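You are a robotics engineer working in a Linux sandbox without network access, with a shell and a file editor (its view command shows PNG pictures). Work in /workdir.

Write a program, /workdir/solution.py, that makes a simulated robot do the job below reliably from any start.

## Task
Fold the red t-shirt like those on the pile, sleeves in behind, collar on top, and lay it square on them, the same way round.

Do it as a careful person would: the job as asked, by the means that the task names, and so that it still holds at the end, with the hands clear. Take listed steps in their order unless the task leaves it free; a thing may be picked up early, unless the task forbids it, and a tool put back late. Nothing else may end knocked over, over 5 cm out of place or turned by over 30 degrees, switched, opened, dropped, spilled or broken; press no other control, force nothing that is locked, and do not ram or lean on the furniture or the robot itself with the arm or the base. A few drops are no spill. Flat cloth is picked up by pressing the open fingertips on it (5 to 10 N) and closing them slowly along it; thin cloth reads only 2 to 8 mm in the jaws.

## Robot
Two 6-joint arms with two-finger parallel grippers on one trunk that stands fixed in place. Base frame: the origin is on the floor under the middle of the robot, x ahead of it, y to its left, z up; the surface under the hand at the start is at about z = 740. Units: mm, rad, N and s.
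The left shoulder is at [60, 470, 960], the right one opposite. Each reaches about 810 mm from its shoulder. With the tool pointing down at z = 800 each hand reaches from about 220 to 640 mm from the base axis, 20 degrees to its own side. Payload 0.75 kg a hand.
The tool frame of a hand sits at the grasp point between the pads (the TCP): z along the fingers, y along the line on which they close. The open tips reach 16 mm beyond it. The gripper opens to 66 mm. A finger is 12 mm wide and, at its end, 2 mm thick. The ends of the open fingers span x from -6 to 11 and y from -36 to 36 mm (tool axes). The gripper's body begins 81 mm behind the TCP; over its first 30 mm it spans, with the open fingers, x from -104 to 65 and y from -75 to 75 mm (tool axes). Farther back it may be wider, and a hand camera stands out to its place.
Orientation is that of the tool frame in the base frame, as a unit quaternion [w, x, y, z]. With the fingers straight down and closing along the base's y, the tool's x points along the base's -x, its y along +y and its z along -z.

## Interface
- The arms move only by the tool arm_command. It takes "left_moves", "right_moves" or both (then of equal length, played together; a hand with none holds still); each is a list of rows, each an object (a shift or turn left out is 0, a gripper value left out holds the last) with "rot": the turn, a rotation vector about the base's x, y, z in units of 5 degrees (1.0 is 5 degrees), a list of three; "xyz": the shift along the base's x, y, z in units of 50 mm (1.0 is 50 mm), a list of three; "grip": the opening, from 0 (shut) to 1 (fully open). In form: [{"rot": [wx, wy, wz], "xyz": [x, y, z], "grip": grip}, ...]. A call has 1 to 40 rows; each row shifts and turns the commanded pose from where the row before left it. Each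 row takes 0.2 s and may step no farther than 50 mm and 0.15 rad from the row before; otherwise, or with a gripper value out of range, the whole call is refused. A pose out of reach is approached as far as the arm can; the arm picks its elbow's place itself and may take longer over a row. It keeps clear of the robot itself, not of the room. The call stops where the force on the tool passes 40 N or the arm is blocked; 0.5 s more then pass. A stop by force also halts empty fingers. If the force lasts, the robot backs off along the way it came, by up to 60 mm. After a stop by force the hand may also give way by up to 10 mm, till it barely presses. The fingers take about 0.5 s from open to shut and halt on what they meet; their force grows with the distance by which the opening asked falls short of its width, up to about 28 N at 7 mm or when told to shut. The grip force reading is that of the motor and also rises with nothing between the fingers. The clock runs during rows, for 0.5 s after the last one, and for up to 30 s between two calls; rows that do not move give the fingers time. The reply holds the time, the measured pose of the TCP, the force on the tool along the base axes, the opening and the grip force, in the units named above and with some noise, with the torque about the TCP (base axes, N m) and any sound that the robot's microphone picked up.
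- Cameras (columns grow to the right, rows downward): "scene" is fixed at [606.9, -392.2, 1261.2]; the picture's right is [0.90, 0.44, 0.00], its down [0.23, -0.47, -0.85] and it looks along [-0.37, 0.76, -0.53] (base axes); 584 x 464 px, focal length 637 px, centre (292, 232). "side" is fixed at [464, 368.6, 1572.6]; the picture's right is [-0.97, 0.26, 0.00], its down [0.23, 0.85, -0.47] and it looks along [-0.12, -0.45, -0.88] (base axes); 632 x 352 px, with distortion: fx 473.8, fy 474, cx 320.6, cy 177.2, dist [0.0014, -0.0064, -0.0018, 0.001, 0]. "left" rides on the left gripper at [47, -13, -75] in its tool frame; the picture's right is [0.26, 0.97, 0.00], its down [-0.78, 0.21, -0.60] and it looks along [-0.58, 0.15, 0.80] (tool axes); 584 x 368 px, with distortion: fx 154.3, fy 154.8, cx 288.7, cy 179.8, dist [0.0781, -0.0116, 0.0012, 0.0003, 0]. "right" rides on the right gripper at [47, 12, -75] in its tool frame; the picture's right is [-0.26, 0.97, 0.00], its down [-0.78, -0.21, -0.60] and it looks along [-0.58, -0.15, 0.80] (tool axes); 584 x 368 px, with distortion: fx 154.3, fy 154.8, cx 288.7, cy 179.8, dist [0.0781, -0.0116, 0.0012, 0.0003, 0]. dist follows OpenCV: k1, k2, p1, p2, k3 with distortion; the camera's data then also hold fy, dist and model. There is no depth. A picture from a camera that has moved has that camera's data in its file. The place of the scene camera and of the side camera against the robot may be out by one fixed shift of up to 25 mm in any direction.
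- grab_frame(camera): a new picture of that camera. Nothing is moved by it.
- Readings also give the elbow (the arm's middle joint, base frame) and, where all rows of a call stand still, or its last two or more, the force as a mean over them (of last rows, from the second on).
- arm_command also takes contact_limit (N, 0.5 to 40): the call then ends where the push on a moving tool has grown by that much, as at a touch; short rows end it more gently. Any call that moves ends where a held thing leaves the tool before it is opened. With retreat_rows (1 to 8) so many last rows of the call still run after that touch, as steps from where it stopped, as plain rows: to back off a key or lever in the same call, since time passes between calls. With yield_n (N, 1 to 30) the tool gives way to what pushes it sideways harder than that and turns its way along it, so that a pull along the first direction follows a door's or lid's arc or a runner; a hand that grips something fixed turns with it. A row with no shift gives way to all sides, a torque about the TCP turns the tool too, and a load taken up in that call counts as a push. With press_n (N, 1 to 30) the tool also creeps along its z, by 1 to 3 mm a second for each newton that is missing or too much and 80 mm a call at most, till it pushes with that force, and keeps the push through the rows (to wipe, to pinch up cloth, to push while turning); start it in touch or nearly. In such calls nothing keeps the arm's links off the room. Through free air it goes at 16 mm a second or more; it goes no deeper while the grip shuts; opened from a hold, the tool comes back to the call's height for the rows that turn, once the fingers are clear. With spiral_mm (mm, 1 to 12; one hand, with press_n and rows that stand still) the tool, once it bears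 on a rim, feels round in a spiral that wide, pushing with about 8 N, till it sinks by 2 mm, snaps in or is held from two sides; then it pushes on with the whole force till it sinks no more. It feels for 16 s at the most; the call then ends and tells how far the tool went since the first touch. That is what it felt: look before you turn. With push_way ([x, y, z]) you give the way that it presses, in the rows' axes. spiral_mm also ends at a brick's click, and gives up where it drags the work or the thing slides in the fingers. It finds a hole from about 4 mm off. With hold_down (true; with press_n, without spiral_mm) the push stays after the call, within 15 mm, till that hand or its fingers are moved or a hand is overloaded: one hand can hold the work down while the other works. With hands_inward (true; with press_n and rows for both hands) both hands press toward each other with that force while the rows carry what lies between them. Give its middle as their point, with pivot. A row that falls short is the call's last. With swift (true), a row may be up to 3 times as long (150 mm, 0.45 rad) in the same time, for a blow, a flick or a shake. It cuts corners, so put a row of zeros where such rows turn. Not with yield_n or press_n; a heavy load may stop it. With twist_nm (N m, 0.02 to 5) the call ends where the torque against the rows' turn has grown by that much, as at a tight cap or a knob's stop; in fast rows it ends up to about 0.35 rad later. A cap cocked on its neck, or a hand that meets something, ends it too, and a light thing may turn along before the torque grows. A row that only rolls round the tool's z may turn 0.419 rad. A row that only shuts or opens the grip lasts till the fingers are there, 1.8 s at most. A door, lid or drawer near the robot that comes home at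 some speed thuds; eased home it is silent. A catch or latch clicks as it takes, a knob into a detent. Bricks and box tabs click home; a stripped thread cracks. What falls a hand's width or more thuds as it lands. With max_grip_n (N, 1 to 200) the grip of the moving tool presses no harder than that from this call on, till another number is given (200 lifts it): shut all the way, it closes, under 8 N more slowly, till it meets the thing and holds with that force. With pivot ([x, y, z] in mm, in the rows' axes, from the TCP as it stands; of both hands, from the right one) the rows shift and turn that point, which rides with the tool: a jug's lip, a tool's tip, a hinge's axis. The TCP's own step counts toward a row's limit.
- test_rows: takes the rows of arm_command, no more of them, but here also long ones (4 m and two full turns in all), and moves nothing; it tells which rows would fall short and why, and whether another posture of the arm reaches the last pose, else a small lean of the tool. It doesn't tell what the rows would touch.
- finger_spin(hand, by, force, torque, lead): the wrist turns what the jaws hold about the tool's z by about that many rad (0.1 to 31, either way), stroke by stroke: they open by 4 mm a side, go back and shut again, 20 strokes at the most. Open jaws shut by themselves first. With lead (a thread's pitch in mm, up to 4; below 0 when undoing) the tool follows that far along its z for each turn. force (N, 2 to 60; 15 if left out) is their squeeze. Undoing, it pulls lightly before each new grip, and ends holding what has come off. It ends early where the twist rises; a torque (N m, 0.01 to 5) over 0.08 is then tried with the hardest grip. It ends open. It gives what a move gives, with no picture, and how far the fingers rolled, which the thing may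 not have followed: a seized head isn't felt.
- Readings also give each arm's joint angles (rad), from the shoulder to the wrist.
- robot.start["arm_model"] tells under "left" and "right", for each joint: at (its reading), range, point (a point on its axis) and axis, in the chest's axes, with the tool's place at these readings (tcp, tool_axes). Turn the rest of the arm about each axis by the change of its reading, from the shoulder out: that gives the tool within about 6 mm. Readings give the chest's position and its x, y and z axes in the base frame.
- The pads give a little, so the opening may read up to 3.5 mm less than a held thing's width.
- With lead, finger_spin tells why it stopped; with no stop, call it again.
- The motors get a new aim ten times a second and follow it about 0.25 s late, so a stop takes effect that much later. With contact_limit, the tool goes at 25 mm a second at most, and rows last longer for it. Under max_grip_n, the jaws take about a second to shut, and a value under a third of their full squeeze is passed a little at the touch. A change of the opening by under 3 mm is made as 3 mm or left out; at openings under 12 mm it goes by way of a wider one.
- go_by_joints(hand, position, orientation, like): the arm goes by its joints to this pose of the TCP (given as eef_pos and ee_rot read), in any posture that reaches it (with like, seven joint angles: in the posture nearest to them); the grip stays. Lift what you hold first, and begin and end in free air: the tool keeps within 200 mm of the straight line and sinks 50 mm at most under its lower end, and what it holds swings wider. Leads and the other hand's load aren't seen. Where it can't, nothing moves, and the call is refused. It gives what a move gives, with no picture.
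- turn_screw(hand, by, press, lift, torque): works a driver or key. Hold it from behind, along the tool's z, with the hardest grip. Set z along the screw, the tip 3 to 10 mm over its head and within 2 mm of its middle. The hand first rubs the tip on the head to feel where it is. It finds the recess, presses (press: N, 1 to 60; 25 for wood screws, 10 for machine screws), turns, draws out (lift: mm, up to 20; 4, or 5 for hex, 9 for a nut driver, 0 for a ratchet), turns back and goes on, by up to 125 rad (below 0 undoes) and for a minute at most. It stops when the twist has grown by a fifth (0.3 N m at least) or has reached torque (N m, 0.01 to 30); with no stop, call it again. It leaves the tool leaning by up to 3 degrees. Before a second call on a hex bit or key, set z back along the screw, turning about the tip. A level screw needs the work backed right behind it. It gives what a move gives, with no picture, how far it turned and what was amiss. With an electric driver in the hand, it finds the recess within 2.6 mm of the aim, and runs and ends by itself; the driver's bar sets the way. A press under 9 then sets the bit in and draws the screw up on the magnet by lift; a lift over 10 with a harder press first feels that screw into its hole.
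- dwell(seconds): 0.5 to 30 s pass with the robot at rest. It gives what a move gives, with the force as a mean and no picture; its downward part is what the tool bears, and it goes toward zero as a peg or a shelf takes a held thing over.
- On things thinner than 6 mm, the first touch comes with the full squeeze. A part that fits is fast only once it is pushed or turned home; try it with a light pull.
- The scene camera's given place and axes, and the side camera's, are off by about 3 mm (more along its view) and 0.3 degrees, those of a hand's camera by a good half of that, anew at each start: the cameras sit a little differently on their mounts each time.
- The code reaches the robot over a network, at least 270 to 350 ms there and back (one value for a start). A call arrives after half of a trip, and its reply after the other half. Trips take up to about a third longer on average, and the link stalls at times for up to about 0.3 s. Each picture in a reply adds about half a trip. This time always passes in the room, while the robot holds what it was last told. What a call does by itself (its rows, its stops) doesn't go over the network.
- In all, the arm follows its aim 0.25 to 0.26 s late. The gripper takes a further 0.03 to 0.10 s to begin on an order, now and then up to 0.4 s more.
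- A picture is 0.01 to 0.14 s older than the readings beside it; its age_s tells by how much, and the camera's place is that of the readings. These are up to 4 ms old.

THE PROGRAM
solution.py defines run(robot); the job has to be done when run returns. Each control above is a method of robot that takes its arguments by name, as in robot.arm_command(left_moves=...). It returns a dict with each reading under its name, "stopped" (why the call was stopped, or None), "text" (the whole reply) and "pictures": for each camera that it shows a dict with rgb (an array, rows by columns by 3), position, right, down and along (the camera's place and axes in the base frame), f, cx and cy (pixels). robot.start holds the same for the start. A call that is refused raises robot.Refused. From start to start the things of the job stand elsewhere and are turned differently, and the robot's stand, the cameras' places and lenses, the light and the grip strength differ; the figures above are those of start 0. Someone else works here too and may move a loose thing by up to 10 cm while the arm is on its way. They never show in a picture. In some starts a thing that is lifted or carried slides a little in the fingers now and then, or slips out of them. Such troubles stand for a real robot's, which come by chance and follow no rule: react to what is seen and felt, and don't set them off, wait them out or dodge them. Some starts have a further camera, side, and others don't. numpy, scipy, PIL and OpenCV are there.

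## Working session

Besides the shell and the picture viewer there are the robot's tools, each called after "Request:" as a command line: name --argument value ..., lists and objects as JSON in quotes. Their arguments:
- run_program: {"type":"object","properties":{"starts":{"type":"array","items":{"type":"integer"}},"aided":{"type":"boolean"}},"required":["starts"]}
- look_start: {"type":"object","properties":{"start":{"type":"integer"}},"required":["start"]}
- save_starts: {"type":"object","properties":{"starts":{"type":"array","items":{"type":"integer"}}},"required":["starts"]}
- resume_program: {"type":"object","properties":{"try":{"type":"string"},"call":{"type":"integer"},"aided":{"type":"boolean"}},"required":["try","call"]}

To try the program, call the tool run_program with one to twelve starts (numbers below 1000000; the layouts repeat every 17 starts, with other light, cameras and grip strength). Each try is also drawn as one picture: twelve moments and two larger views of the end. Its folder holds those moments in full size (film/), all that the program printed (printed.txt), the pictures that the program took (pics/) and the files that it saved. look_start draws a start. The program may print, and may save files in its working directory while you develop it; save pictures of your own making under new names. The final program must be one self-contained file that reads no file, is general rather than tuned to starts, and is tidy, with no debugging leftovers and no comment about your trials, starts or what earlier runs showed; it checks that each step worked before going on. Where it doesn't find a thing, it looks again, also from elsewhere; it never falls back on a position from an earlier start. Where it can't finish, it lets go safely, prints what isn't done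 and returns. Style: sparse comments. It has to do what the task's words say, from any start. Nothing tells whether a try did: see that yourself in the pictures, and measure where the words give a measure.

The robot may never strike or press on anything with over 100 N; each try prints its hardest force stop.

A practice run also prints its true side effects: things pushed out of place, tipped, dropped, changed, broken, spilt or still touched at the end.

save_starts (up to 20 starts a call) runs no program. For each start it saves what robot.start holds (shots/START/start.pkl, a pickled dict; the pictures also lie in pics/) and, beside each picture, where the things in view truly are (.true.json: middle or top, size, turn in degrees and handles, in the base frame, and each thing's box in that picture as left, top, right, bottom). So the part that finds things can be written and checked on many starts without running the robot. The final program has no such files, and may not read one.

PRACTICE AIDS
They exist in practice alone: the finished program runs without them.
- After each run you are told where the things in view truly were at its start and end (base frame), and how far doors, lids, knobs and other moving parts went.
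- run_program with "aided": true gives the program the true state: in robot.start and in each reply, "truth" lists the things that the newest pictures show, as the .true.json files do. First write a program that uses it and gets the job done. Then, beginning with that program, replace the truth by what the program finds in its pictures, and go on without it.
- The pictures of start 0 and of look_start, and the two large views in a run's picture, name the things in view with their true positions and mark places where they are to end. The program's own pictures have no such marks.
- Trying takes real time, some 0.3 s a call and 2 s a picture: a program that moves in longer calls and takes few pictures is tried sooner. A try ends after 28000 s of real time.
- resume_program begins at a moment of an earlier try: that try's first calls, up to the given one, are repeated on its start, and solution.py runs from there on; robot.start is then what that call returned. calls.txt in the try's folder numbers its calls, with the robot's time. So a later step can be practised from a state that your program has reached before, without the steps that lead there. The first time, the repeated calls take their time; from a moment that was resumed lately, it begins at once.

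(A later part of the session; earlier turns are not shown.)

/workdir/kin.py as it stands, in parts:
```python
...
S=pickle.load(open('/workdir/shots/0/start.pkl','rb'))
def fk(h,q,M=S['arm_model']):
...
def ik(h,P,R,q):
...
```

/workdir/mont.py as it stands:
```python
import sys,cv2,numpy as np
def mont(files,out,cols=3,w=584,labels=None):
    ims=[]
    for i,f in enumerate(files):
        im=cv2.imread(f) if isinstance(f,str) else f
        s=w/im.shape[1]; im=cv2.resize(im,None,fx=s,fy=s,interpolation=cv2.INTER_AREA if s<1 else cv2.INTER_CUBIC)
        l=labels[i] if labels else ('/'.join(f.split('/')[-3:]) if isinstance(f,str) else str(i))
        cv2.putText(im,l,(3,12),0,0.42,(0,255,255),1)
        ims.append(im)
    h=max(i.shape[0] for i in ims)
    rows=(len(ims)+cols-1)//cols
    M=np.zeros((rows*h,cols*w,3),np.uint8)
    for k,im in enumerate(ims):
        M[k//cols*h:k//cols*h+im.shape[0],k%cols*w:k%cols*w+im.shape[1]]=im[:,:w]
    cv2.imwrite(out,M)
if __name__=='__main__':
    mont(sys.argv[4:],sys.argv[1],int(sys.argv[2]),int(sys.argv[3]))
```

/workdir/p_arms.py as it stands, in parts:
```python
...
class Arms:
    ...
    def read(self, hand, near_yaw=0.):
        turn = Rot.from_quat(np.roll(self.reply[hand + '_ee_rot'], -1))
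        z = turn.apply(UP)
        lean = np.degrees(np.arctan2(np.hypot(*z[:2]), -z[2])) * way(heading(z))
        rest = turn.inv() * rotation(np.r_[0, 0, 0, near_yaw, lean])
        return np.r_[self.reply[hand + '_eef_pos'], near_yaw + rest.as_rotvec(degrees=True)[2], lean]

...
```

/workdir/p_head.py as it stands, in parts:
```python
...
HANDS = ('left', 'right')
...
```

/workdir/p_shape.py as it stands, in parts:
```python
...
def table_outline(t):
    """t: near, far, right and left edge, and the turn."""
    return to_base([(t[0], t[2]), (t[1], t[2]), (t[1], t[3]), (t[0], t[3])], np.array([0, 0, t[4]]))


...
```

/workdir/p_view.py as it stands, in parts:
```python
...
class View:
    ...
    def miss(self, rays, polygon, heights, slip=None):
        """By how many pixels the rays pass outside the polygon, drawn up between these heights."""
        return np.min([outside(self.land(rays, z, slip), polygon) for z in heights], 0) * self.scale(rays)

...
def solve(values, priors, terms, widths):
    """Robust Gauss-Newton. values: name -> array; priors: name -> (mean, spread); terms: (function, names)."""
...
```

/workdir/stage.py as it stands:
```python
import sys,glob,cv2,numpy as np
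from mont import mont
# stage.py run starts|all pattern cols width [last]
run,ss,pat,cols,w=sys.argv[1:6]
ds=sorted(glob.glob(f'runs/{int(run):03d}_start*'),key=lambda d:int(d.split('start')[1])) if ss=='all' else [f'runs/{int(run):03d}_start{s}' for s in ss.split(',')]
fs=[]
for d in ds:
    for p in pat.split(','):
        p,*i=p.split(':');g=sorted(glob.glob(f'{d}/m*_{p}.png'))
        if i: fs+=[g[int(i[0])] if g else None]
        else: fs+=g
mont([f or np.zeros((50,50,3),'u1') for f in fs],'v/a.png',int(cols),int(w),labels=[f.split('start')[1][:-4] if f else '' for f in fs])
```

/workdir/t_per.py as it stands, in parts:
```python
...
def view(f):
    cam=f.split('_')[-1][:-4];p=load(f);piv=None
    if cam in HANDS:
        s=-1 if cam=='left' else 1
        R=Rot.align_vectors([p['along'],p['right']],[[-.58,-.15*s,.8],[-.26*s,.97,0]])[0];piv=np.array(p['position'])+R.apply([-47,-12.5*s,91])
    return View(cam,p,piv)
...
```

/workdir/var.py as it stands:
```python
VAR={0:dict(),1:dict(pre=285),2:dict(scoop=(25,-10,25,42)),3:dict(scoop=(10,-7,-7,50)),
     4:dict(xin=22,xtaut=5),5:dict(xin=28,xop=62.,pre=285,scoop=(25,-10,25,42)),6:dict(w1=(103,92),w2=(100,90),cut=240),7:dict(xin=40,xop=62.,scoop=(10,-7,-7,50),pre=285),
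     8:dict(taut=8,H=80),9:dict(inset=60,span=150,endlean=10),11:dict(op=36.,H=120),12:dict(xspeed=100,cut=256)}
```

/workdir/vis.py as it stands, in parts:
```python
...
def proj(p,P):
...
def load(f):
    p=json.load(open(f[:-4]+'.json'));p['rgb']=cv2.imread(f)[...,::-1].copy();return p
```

```bash
cd /workdir; cat > t_cal4.py <<'E'
exec(open('t_per.py').read().split("if __name__")[0])
import kin,pickle
D={}
for d in sorted(glob.glob('runs/009_start*')):
  for cam in HANDS:
    rows=[]
    for f in sorted(glob.glob(d+f'/pics/*_{cam}.png')):
        v=view(f);s=-1 if cam=='left' else 1
        if len(v.rim)<40: continue
        T=[(lambda x:v.miss(v.rim,table_outline([185,873,-199,738,0]),[738],x),['s'])]
        x=solve({'s':np.array([0,0,0,-4,0,-5.])},{'s':(np.array([0,0,0,-4,-1.5 if s<0 else 4,-5.]),[4]*3+[2]*3)},T,[40,30,20,12,8,5,3,2,2,1.5])['s']
        R=Rot.align_vectors([v.axes[2],v.axes[0]],[[-.58,-.15*s,.8],[-.26*s,.97,0]])[0]
        q,e=kin.ik(cam,v.pivot-R.apply([0,0,16]),R,kin.S[cam+'_joint angles']);J=kin.fk(cam,q)[2]
        if np.median(np.abs(T[0][0](x)))<.6 and e<1: rows.append((x[:3]@v.axes,R,q,[j[0] for j in J],v.pivot,x[3:]))
    D[d,cam]=rows
pickle.dump(D,open('v/cal4.pkl','wb'))
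E
python3 t_cal4.py; cat > t_cal5.py <<'E'
import pickle,numpy as np
from scipy.spatial.transform import Rotation as Rot
np.set_printoptions(suppress=True,precision=1,linewidth=200)
D=pickle.load(open('v/cal4.pkl','rb'))
def az(cam,p): return Rot.from_euler('z',np.arctan2(p[1]-(470 if cam=='left' else -470),p[0]-60)).as_matrix()
M={'tool':lambda c,r:r[1].as_matrix(),'base':lambda c,r:np.eye(3),'az':lambda c,r:az(c,r[4]),'j456':lambda c,r:np.array(r[3][4:7]).T,
   'preroll':lambda c,r:np.array([r[3][5],r[3][6],np.cross(r[3][5],r[3][6])]).T}
for n,m in M.items():
    res=[]
    for (d,c),rows in D.items():
        A=np.vstack([m(c,r) for r in rows]);b=np.concatenate([r[0] for r in rows]);x=np.linalg.lstsq(A,b,rcond=None)[0];res.append((b-A@x).reshape(-1,3))
    res=np.vstack(res);print(n,len(res),np.round(res.std(0),2).tolist(),np.percentile(np.linalg.norm(res,axis=1),[50,90,99]))
for k in [('runs/009_start0','left'),('runs/009_start12','left'),('runs/009_start4','right')]:
    for r in D[k][:12]: print(k[1],r[4],r[2],'j456',np.linalg.solve(M['j456'](k[1],r),r[0]),r[5])
E
python3 t_cal5.py; cat > hang.py <<'E'
import sys,glob,re,os
from vis import *
from mont import mont
# pictures taken with the cloth held: those of the fixed cameras that come as a side+scene pair
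run,ss,k,x,y,z,r=sys.argv[1:8];ims=[];lab=[]
for s in ss.split(','):
    d=f'runs/{int(run):03d}_start{s}/pics/'
    P=[f for f in sorted(glob.glob(d+'*_side.png'))[1:] if os.path.exists(d+'%03d_scene.png'%(int(f[-12:-9])+1))]
    for i in k.split(','):
      f=P[int(i)]
      for g in(f,d+'%03d_scene.png'%(int(f[-12:-9])+1)):
        p=load(g);C=np.array([x,y,z],float);u,v=proj(p,C);R=p['f']*float(r)/np.linalg.norm(C-p['position'])
        M=np.array([[R/150,0,u-R],[0,R/150,v-R]],float);ims.append(cv2.warpAffine(p['rgb'][...,::-1].copy(),M,(300,300),flags=cv2.INTER_CUBIC|cv2.WARP_INVERSE_MAP));lab.append(s+' '+g[-13:])
mont(ims,'v/a.png',6,300,lab)
E
python3 hang.py 9 1,2,3,5,7,8,9,11,12 0 580 40 880 200
```

```text
tool 251 [1.69, 1.7, 0.48] [1.9 3.5 6.3]
base 251 [0.64, 0.78, 0.4] [0.9 1.6 2.9]
az 251 [0.5, 0.63, 0.4] [0.7 1.4 2.3]
j456 251 [0.34, 0.34, 0.37] [0.5 0.9 1.3]
preroll 251 [0.35, 0.35, 0.41] [0.5 1.  1.4]
left [ 451.2  365.3 1031.6] [ 0.3  0.2  0.   1.4 -0.   1.6  0.3] j456 [ 0.2 -2.4  5.7] [-4.2 -1.9 -5.8]
left [ 449.8  517.9 1116.2] [-0.1  0.2  0.   1.1  0.   1.9 -0.1] j456 [ 0.1 -1.8  5.9] [-4.1 -1.9 -5.4]
left [ 435.   416.8 1109.8] [-0.1  0.1  0.   1.3  0.5  1.8 -1.6] j456 [-0.2 -2.2  6.3] [-3.3 -1.7 -6.7]
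left [ 421.1  409.7 1124.3] [-0.1  0.   0.   1.3  0.5  1.8 -1.6] j456 [-0.4 -2.2  6.3] [-3.7 -1.5 -5.7]
left [ 431.8  411.6 1118.8] [-0.1  0.1  0.   1.3  0.5  1.8 -1.6] j456 [-0.4 -2.2  6.4] [-3.4 -1.6 -6.6]
left [ 433.7  413.7 1111.8] [-0.1  0.1  0.   1.3  0.5  1.8 -1.6] j456 [-0.4 -2.2  6.4] [-3.3 -1.7 -6.7]
left [ 406.   324.5 1126.6] [0.3 0.1 0.  1.2 0.1 1.8 0.4] j456 [ 0.1 -2.4  6. ] [-3.8 -1.8 -7.6]
left [ 424.8  415.5 1128.6] [-0.1  0.1  0.   1.3  0.5  1.8 -1.6] j456 [-0.4 -2.3  6.4] [-3.4 -1.6 -6.5]
left [ 395.7  324.3 1137.4] [0.3 0.  0.  1.2 0.1 1.8 0.4] j456 [ 0.1 -2.4  6. ] [-3.7 -1.8 -7.5]
left [ 450.   512.6 1117. ] [-0.1  0.2  0.   1.1  0.   1.9 -0.1] j456 [ 0.1 -1.6  6.2] [-4.1 -1.9 -5.4]
left [ 451.9  513.5 1111.9] [-0.1  0.2  0.   1.1  0.   1.9 -0.1] j456 [ 0.2 -1.8  6. ] [-4.1 -1.9 -5.4]
left [ 462.4  432.5 1068.3] [ 0.1  0.2  0.   1.3 -0.   1.7  0.8] j456 [ 0.3 -2.2  5.6] [-3.9 -1.7 -6.2]
left [ 421.3  395.  1057.6] [0.2 0.  0.  1.5 0.  1.6 0.2] j456 [ 2.2  2.1 -0.7] [-4.  -1.  -3.9]
left [ 449.3  518.7 1115.3] [-0.1  0.2  0.   1.1  0.   1.9 -0.1] j456 [ 2.6  2.5 -0.2] [-3.9 -2.1 -5.6]
left [ 432.9  415.8 1109.4] [-0.1  0.1  0.   1.3  0.5  1.8 -1.6] j456 [ 3.   1.8 -0.9] [-4.2 -1.5 -4.6]
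left [ 423.2  411.  1121.8] [-0.1  0.   0.   1.3  0.5  1.8 -1.6] j456 [ 2.9  1.9 -0.9] [-4.2 -1.4 -4.5]
left [ 429.4  412.3 1115.1] [-0.1  0.1  0.   1.3  0.5  1.8 -1.6] j456 [ 2.9  1.9 -0.8] [-3.9 -1.5 -4.5]
left [ 434.2  413.5 1103.9] [-0.1  0.1  0.   1.3  0.4  1.8 -1.6] j456 [ 2.9  1.9 -1. ] [-4.  -1.5 -4.9]
left [ 399.6  324.9 1137.4] [0.3 0.1 0.  1.2 0.1 1.9 0.4] j456 [ 1.9  2.1 -0.6] [-4.2 -1.4 -3.7]
left [ 425.9  412.2 1130.4] [-0.1  0.1  0.   1.3  0.5  1.8 -1.5] j456 [ 2.7  1.8 -0.7] [-4.  -1.6 -5. ]
left [ 402.7  327.7 1120.9] [0.3 0.1 0.  1.2 0.1 1.8 0.4] j456 [ 2.   2.  -0.5] [-4.4 -1.3 -3.6]
left [ 423.8  414.5 1128.2] [-0.1  0.1  0.   1.3  0.5  1.8 -1.6] j456 [ 2.8  1.8 -0.6] [-3.9 -1.6 -4.8]
left [ 404.8  325.6 1120.5] [0.3 0.1 0.  1.2 0.1 1.8 0.4] j456 [ 2.   2.1 -0.6] [-4.4 -1.4 -3.6]
left [ 424.5  416.1 1129.8] [-0.1  0.1  0.   1.3  0.5  1.8 -1.6] j456 [ 2.8  1.9 -0.9] [-4.  -1.5 -5.1]
right [ 347.   -68.2 1004. ] [0.9 0.5 0.  1.  0.  1.7 0.9] j456 [-3.  -2.5  4.7] [-4.   4.2 -5.1]
right [ 348.2 -167.2 1107.9] [ 0.8  0.1  0.   1.2 -0.   1.6  0.8] j456 [-2.8 -2.1  5.1] [-3.6  5.5 -5.4]
right [ 352.9 -168.3 1105.3] [0.8 0.1 0.  1.3 0.  1.6 0.8] j456 [-2.8 -2.1  5.1] [-3.6  5.6 -5.4]
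```

View /workdir/v/a.png

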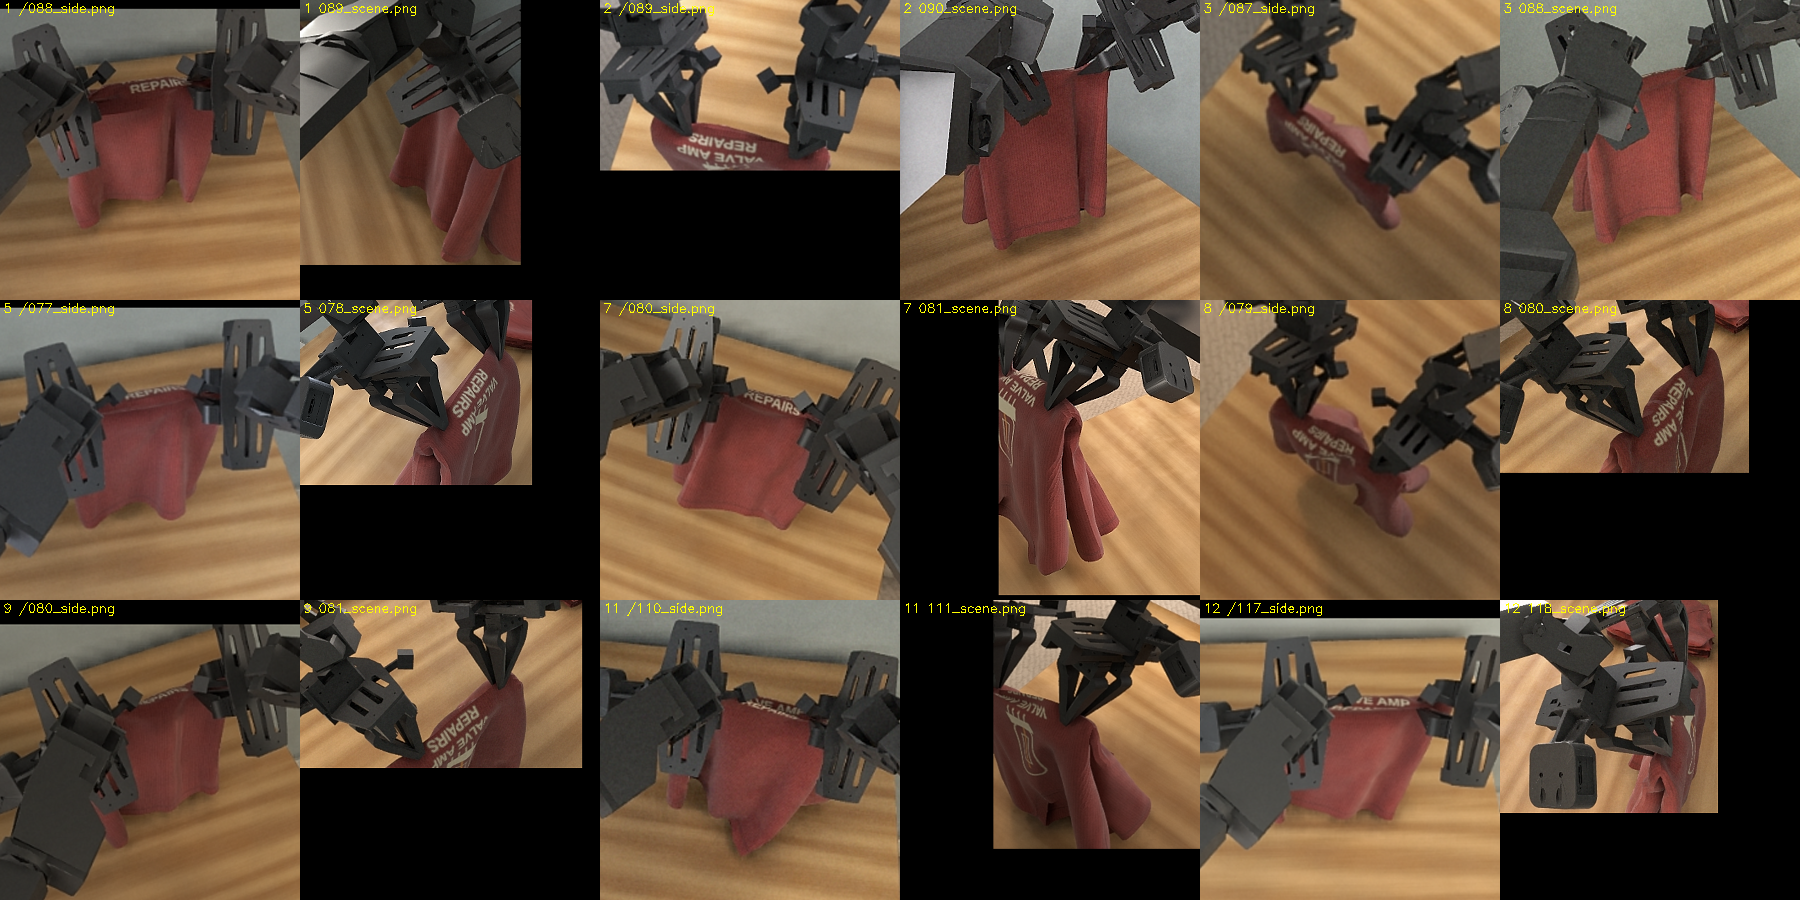

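```bash
cd /workdir; python3 hang.py 9 1,3,5,8 2,3,4 440 470 800 230; cp v/a.png v/b.png; python3 stage.py 9 1,2,3,5,7,8 f3:-1,end:0 4 420
```

```text
(no output)
```

View /workdir/v/b.png

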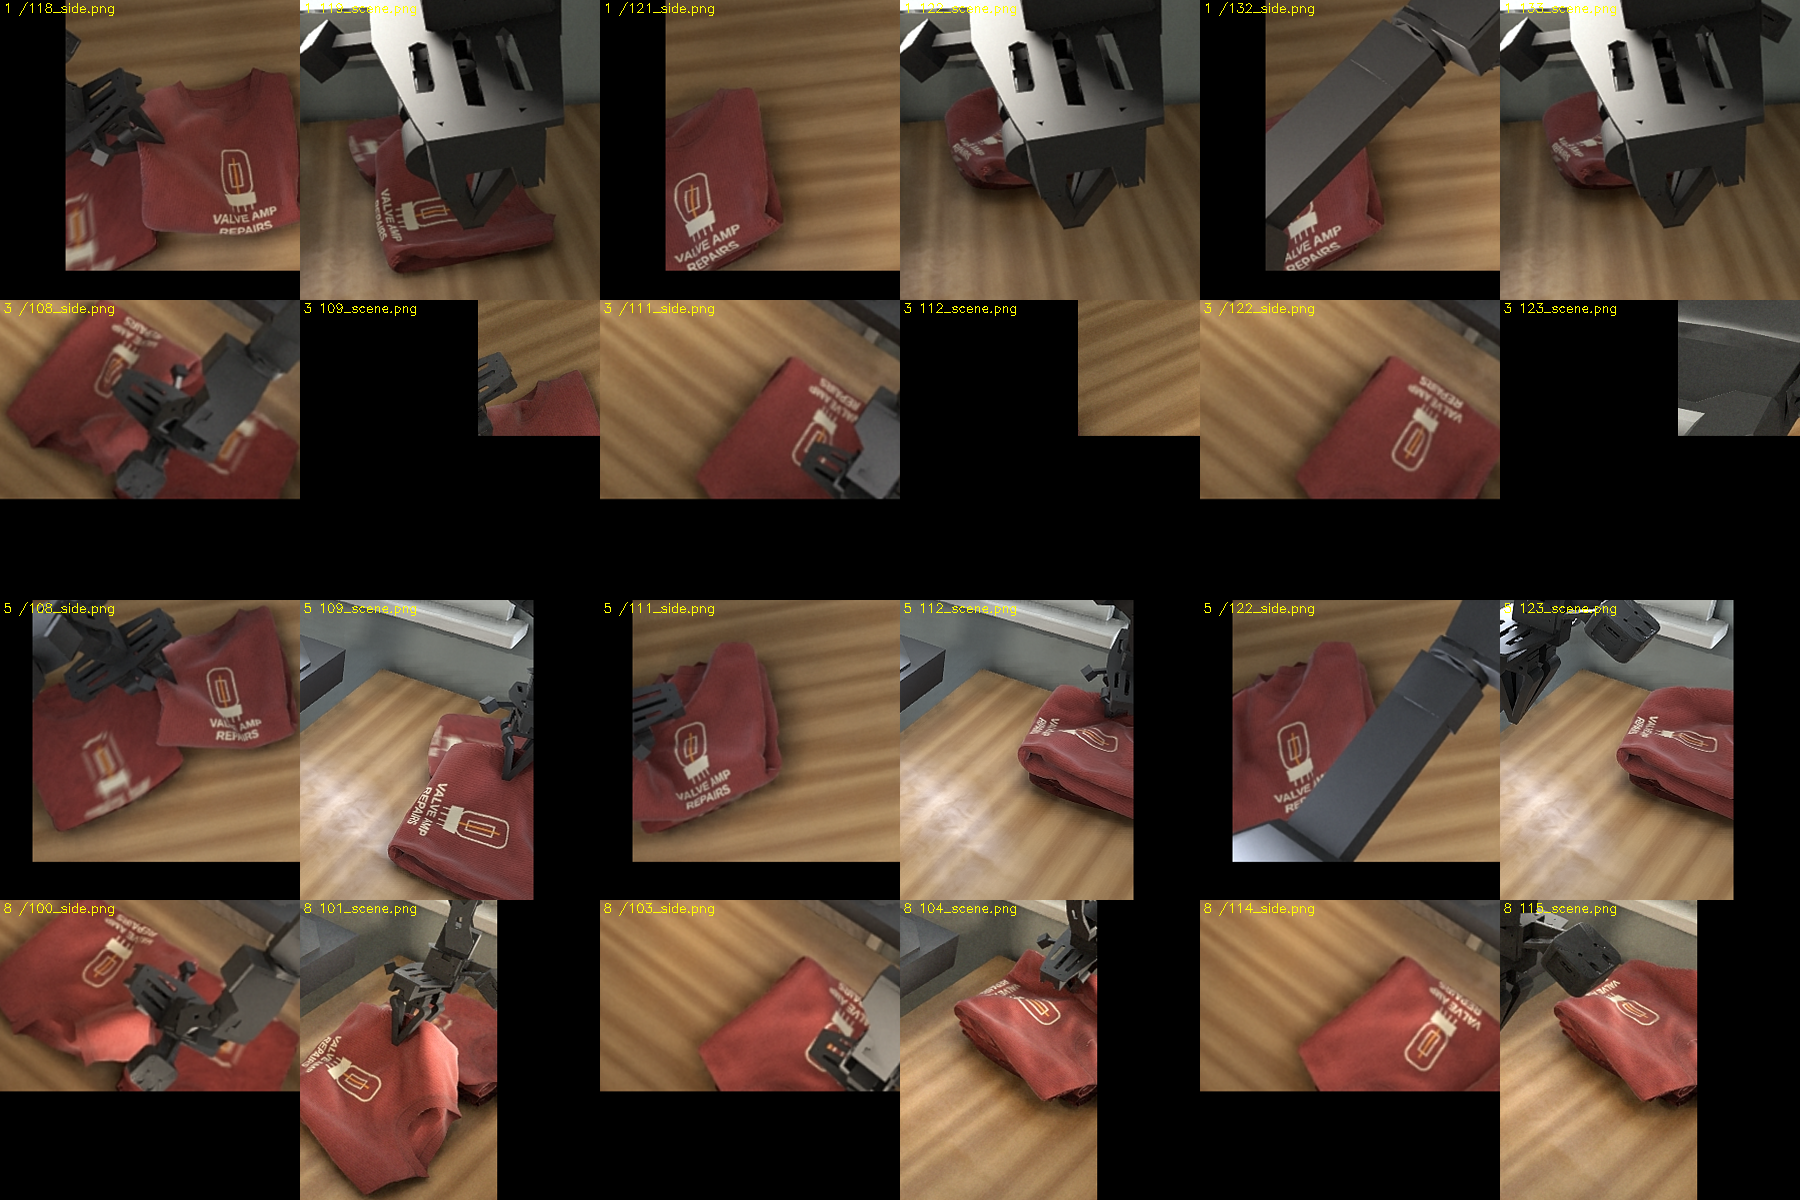

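View /workdir/v/a.png

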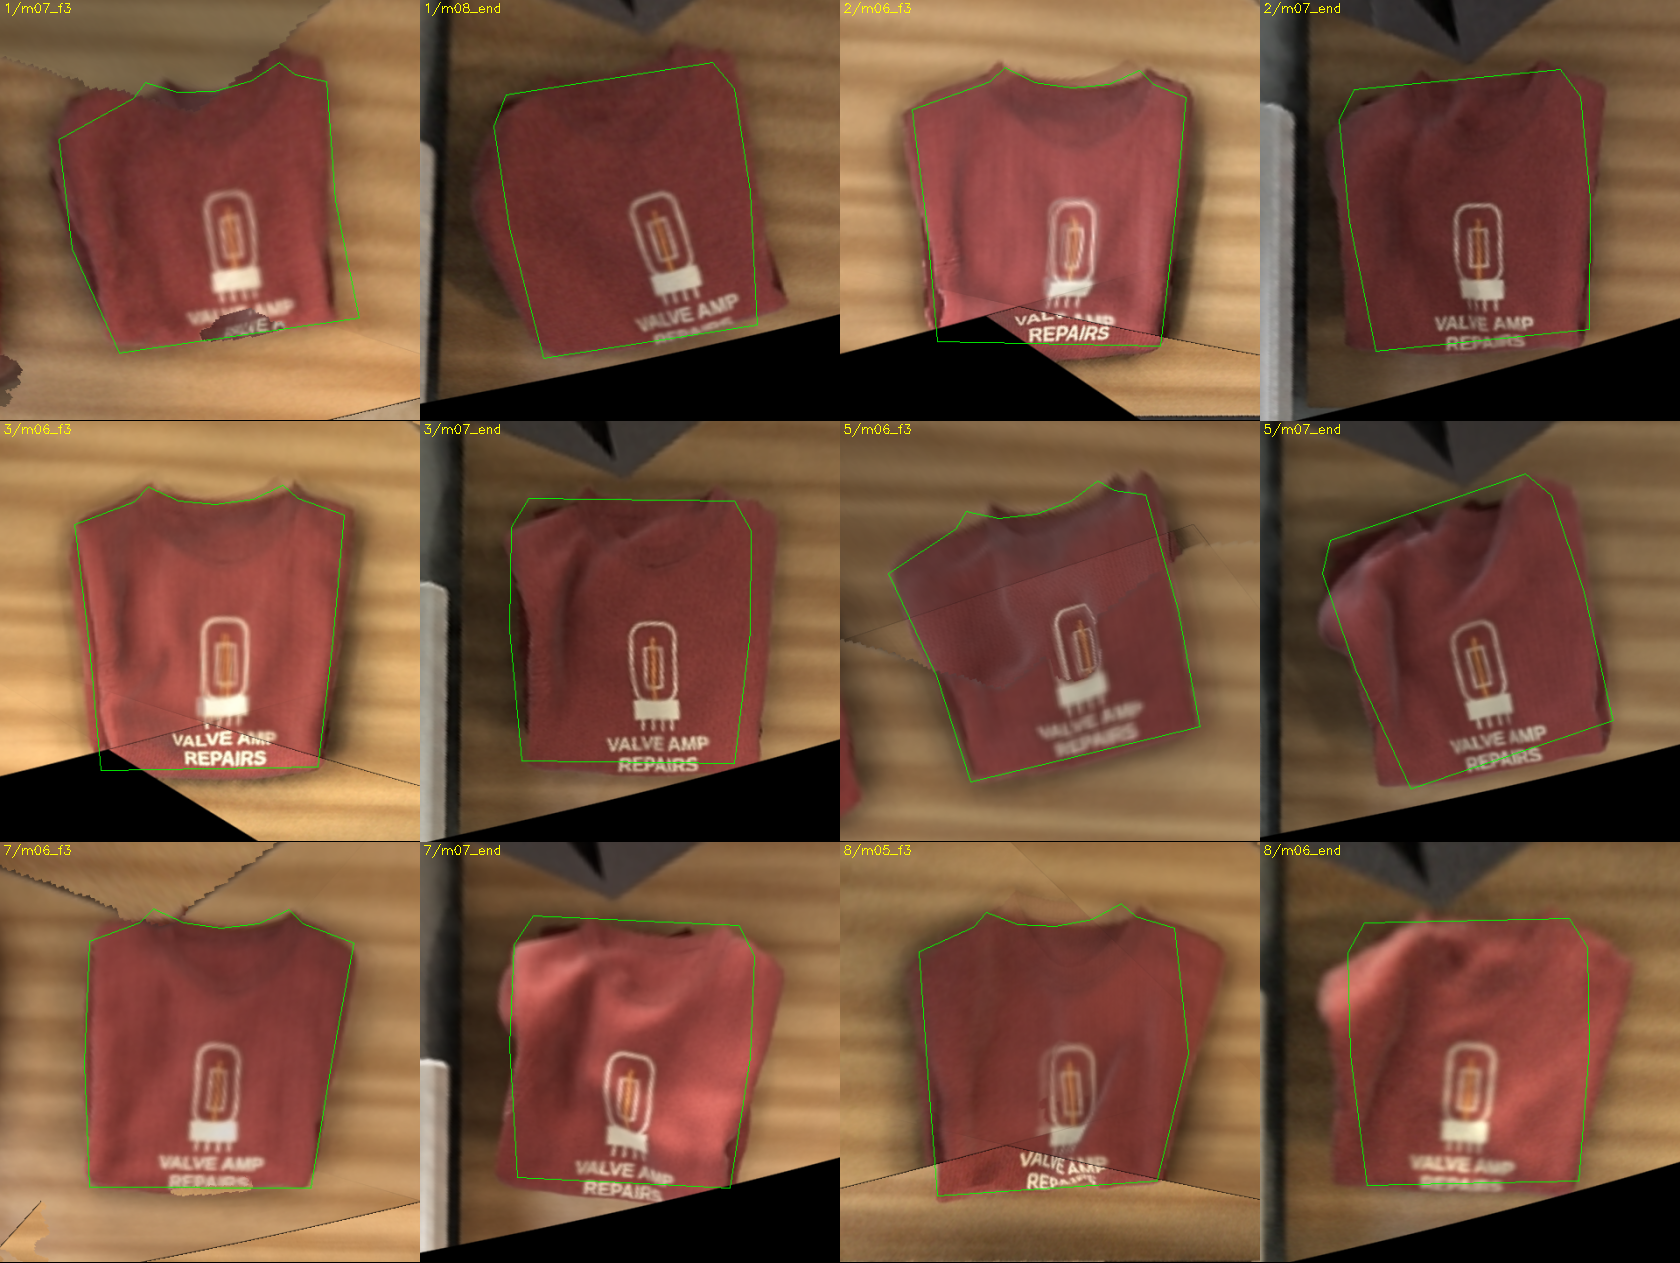

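```bash
cd /workdir; ls; cat mk.sh; wc -l p_*.py var.py; cat p_head.py p_seg.py p_view.py
```

```text
__pycache__
base.py
cal0.py
common.py
crop.py
dry.py
e1.py
e2.py
e3.py
e4.py
e5.py
hang.py
kin.py
log.txt
mk.sh
mont.py
p_arms.py
p_dbg.py
p_eyes.py
p_head.py
p_job.py
p_seg.py
p_shape.py
p_view.py
pics
pk
res.py
runs
seg0.py
shots
solution.py
st0.py
stage.py
start0
t_cal.py
t_cal2.py
t_cal3.py
t_cal4.py
t_cal5.py
t_fold.py
t_foot.py
t_per.py
t_pile.py
t_seg.py
tops.py
v
var.py
vis.py
#!/bin/bash
cat p_head.py p_seg.py p_view.py p_shape.py p_eyes.py p_arms.py p_dbg.py var.py p_job.py > solution.py
python3 -m py_compile solution.py
  104 p_arms.py
   51 p_dbg.py
   79 p_eyes.py
   34 p_head.py
  257 p_job.py
   42 p_seg.py
   83 p_shape.py
  115 p_view.py
    5 var.py
  770 total
import cv2
import numpy as np
from scipy.spatial.transform import Rotation as Rot, Slerp

TABLE = 740.
HANDS = ('left', 'right')
UP = np.array([0., 0., 1.])


def way(deg):
    return np.array([np.cos(np.radians(deg)), np.sin(np.radians(deg))])


def heading(d):
    return np.degrees(np.arctan2(d[1], d[0]))


def wrap(deg):
    return (deg + 180) % 360 - 180


def at(p, z):
    return np.array([p[0], p[1], z], float)


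def to_base(points, pose):
    """pose is x, y, heading; points are (along, to the left)."""
    return np.asarray(points, float) @ np.array([way(pose[2]), way(pose[2] + 90)]) + pose[:2]


def to_own(points, pose):
    return (np.asarray(points, float) - pose[:2]) @ np.array([way(pose[2]), way(pose[2] + 90)]).T


def disc(n):
    return cv2.getStructuringElement(cv2.MORPH_ELLIPSE, (n, n))


def filled(mask, least):
    out = np.zeros_like(mask)
    for c in cv2.findContours(mask, cv2.RETR_EXTERNAL, cv2.CHAIN_APPROX_NONE)[0]:
        if cv2.contourArea(c) >= least:
            cv2.drawContours(out, [c], 0, 1, -1)
    return out


def segment(rgb):
    """Masks of red cloth, of the print on it and of the bare table."""
    f = cv2.GaussianBlur(rgb.astype('f4'), (0, 0), .7) + 6
    hue = np.dstack([np.log(f[..., 0] / f[..., 1]), np.log(f[..., 1] / f[..., 2])])
    a, b = hue[..., 0], hue[..., 1]
    lit = f.max(2) > 40
    seed = cv2.morphologyEx((lit & (a - b > .33) & (a > .33)).astype('u1'), cv2.MORPH_OPEN, disc(5))
    none = np.zeros_like(seed)
    if seed.sum() < 200:
        return none, none, none
    red = np.median(hue[seed > 0], 0)
    ring = (cv2.dilate(seed, disc(31)) > cv2.dilate(filled(seed, 0), disc(7))) & lit & (b > red[1] + .14)
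    if ring.sum() < 100:
        return none, none, none
    wood = np.median(hue[ring], 0)
    share = (hue - wood) @ (red - wood) / ((red - wood) @ (red - wood))
    cloth = cv2.morphologyEx((lit & (share > .5)).astype('u1'), cv2.MORPH_OPEN, disc(3))
    whole = filled(cloth, 150)
    woody = lit & (a + b > wood.sum() - .2) & (b > wood[1] - .13)
    pale = (f[..., 1] > 1.5 * np.median(f[..., 1][seed > 0])) & (share < .5)
    enclosed = cv2.morphologyEx(whole, cv2.MORPH_CLOSE, disc(25)) > 0
    cream = cv2.morphologyEx((enclosed & pale & ~woody).astype('u1'), cv2.MORPH_OPEN, disc(3))
    whole = filled(whole | cream, 150)
    ink = whole & pale
    bare = cv2.morphologyEx((woody & (whole == 0)).astype('u1'), cv2.MORPH_OPEN, disc(3))
    count, label = cv2.connectedComponents(cv2.morphologyEx(bare | whole, cv2.MORPH_CLOSE, disc(5)))
    bare &= np.isin(label, label[cv2.erode(seed, disc(5)) > 0]).astype('u1')
    return whole, ink, bare


def border(mask, keep, step=4):
    """Points of the mask's outline where `keep` holds, away from the picture's rim."""
    out = [np.zeros((0, 2))]
    for c in cv2.findContours(mask, cv2.RETR_EXTERNAL, cv2.CHAIN_APPROX_NONE)[0]:
        c = c[:, 0]
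        if len(c) > 40:
            t = (np.roll(c, -3, 0) - np.roll(c, 3, 0)).astype(float)
            normal = np.c_[-t[:, 1], t[:, 0]] / (np.hypot(*t.T)[:, None] + 1e-9)
            ok = keep[c[:, 1], c[:, 0]] & (c > 2).all(1) & (c < np.array(mask.shape[::-1]) - 3).all(1)
            out.append((c + .5 * normal)[ok][::step])
    return np.vstack(out)


def outside(points, polygon):
    """Signed distance from an anticlockwise polygon, positive outside."""
    e = np.roll(polygon, -1, 0) - polygon
    x, y = points[:, :1] - polygon[:, 0], points[:, 1:] - polygon[:, 1]
    t = np.clip((x * e[:, 0] + y * e[:, 1]) / ((e * e).sum(1) + 1e-9), 0, 1)
    dist = np.sqrt(((x - t * e[:, 0]) ** 2 + (y - t * e[:, 1]) ** 2).min(1))
    crossed = ((y < 0) != (y < e[:, 1])) & ((x * e[:, 1] - y * e[:, 0]) * e[:, 1] < 0)
    return np.where(crossed.sum(1) % 2, -dist, dist)


class View:
    """One picture as rays. `slip` corrects its pose: a turn about `pivot` (degrees, camera axes) and a shift."""

    def __init__(self, camera, picture, pivot=None):
        self.camera = camera
        self.origin = np.array(picture['position'], float)
        self.pivot = self.origin if pivot is None else pivot
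        u, _, v = np.linalg.svd([picture['right'], picture['down'], picture['along']])
        self.axes = u @ v
        f = picture['f']
        self.lens = np.array([[f, 0, picture['cx']], [0, picture.get('fy', f), picture['cy']], [0, 0, 1.]])
        self.dist = np.array(picture.get('dist', [0] * 5), float)
        self.slip = np.zeros(6)
        self.cloth, self.ink, self.bare = segment(np.asarray(picture['rgb']))
        step = 4 if camera in HANDS else 7
        self.edge = self.rays(border(self.cloth, cv2.dilate(self.bare, disc(7)) > 0, step))
        top = cv2.morphologyEx(self.bare | self.cloth, cv2.MORPH_CLOSE, disc(5))
        rim = self.rays(border(top, cv2.dilate(self.cloth, disc(9)) == 0, step))
        if len(rim) > 10:
            flat = lambda d: (d @ self.axes.T)[:, :2] / (d @ self.axes[2])[:, None] * f
            every = flat(self.rays(border(top, np.ones_like(top, bool), 1))).astype('f4')
            rim = rim[outside(flat(rim), cv2.convexHull(every)[:, 0].astype(float)) > -5]
        self.rim = rim[rim[:, 2] < -.25]

    def rays(self, pixels):
        if not len(pixels):
            return np.zeros((0, 3))
        n = cv2.undistortPointsIter(pixels.reshape(-1, 1, 2).astype(float), self.lens, self.dist,
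                                    None, None, (cv2.TERM_CRITERIA_COUNT, 25, 0))[:, 0]
        d = np.c_[n, np.ones(len(n))] @ self.axes
        return d / np.linalg.norm(d, axis=1)[:, None]

    def corrected(self, slip):
        turn = Rot.from_rotvec(np.radians(slip[:3]) @ self.axes).as_matrix()
        return turn, self.pivot + turn @ (self.origin - self.pivot) + slip[3:]

    def land(self, rays, z, slip=None):
        turn, o = self.corrected(self.slip if slip is None else slip)
        d = rays @ turn.T
        return o[:2] + d[:, :2] * ((z - o[2]) / np.minimum(d[:, 2], -.02))[:, None]

    def scale(self, rays):
        """Pixels to the millimetre where these rays land."""
        return min(self.lens[0, 0], 250) * np.abs(rays[:, 2]) ** 1.5 / (self.origin[2] - TABLE)

    def miss(self, rays, polygon, heights, slip=None):
        """By how many pixels the rays pass outside the polygon, drawn up between these heights."""
        return np.min([outside(self.land(rays, z, slip), polygon) for z in heights], 0) * self.scale(rays)

    def sample(self, image, points, z):
        """The image at these places; 0 where they are out of sight."""
        turn, o = self.corrected(self.slip)
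        d = (np.dstack([points, np.full(points.shape[:2], z)]) - o) @ turn @ self.axes.T
        x, y = (d[..., i] / np.maximum(d[..., 2], 1e-3) for i in (0, 1))
        r = np.minimum(x * x + y * y, 6)
        k1, k2, p1, p2, k3 = self.dist
        s = 1 + r * (k1 + r * (k2 + r * k3))
        u = (x * s + 2 * p1 * x * y + p2 * (r + 2 * x * x)) * self.lens[0, 0] + self.lens[0, 2]
        v = (y * s + 2 * p2 * x * y + p1 * (r + 2 * y * y)) * self.lens[1, 1] + self.lens[1, 2]
        return cv2.remap(image.astype('f4'), np.where(r < 5.5, u, -9).astype('f4'), v.astype('f4'), cv2.INTER_LINEAR)


def solve(values, priors, terms, widths):
    """Robust Gauss-Newton. values: name -> array; priors: name -> (mean, spread); terms: (function, names)."""
    index, size = {}, 0
    for name in priors:
        index[name] = np.arange(size, size + len(values[name]))
        size += len(values[name])
    for width in widths:
        lhs, rhs = np.zeros((size, size)), np.zeros(size)
        for name, (mean, spread) in priors.items():
            weight = 1 / np.asarray(spread, float) ** 2
            lhs[index[name], index[name]] += weight
            rhs[index[name]] += weight * (mean - values[name])
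        for function, names in terms:
            args = [values[n] for n in names]
            r = function(*args)
            free = [(i, j) for i, n in enumerate(names) if n in priors for j in range(len(args[i]))]
            if not len(r) or not free:
                continue
            slope = np.array([function(*args[:i], args[i] + .05 * np.eye(len(args[i]))[j], *args[i + 1:]) - r
                              for i, j in free]) / .05
            where = np.array([index[names[i]][j] for i, j in free])
            weighted = slope / (1 + (r / width) ** 2) ** 2 / max(width, 2) ** 2
            lhs[np.ix_(where, where)] += weighted @ slope.T
            rhs[where] -= weighted @ r
        step = np.linalg.solve(lhs, rhs)
        for name in priors:
            values[name] = values[name] + step[index[name]]
    return values
```

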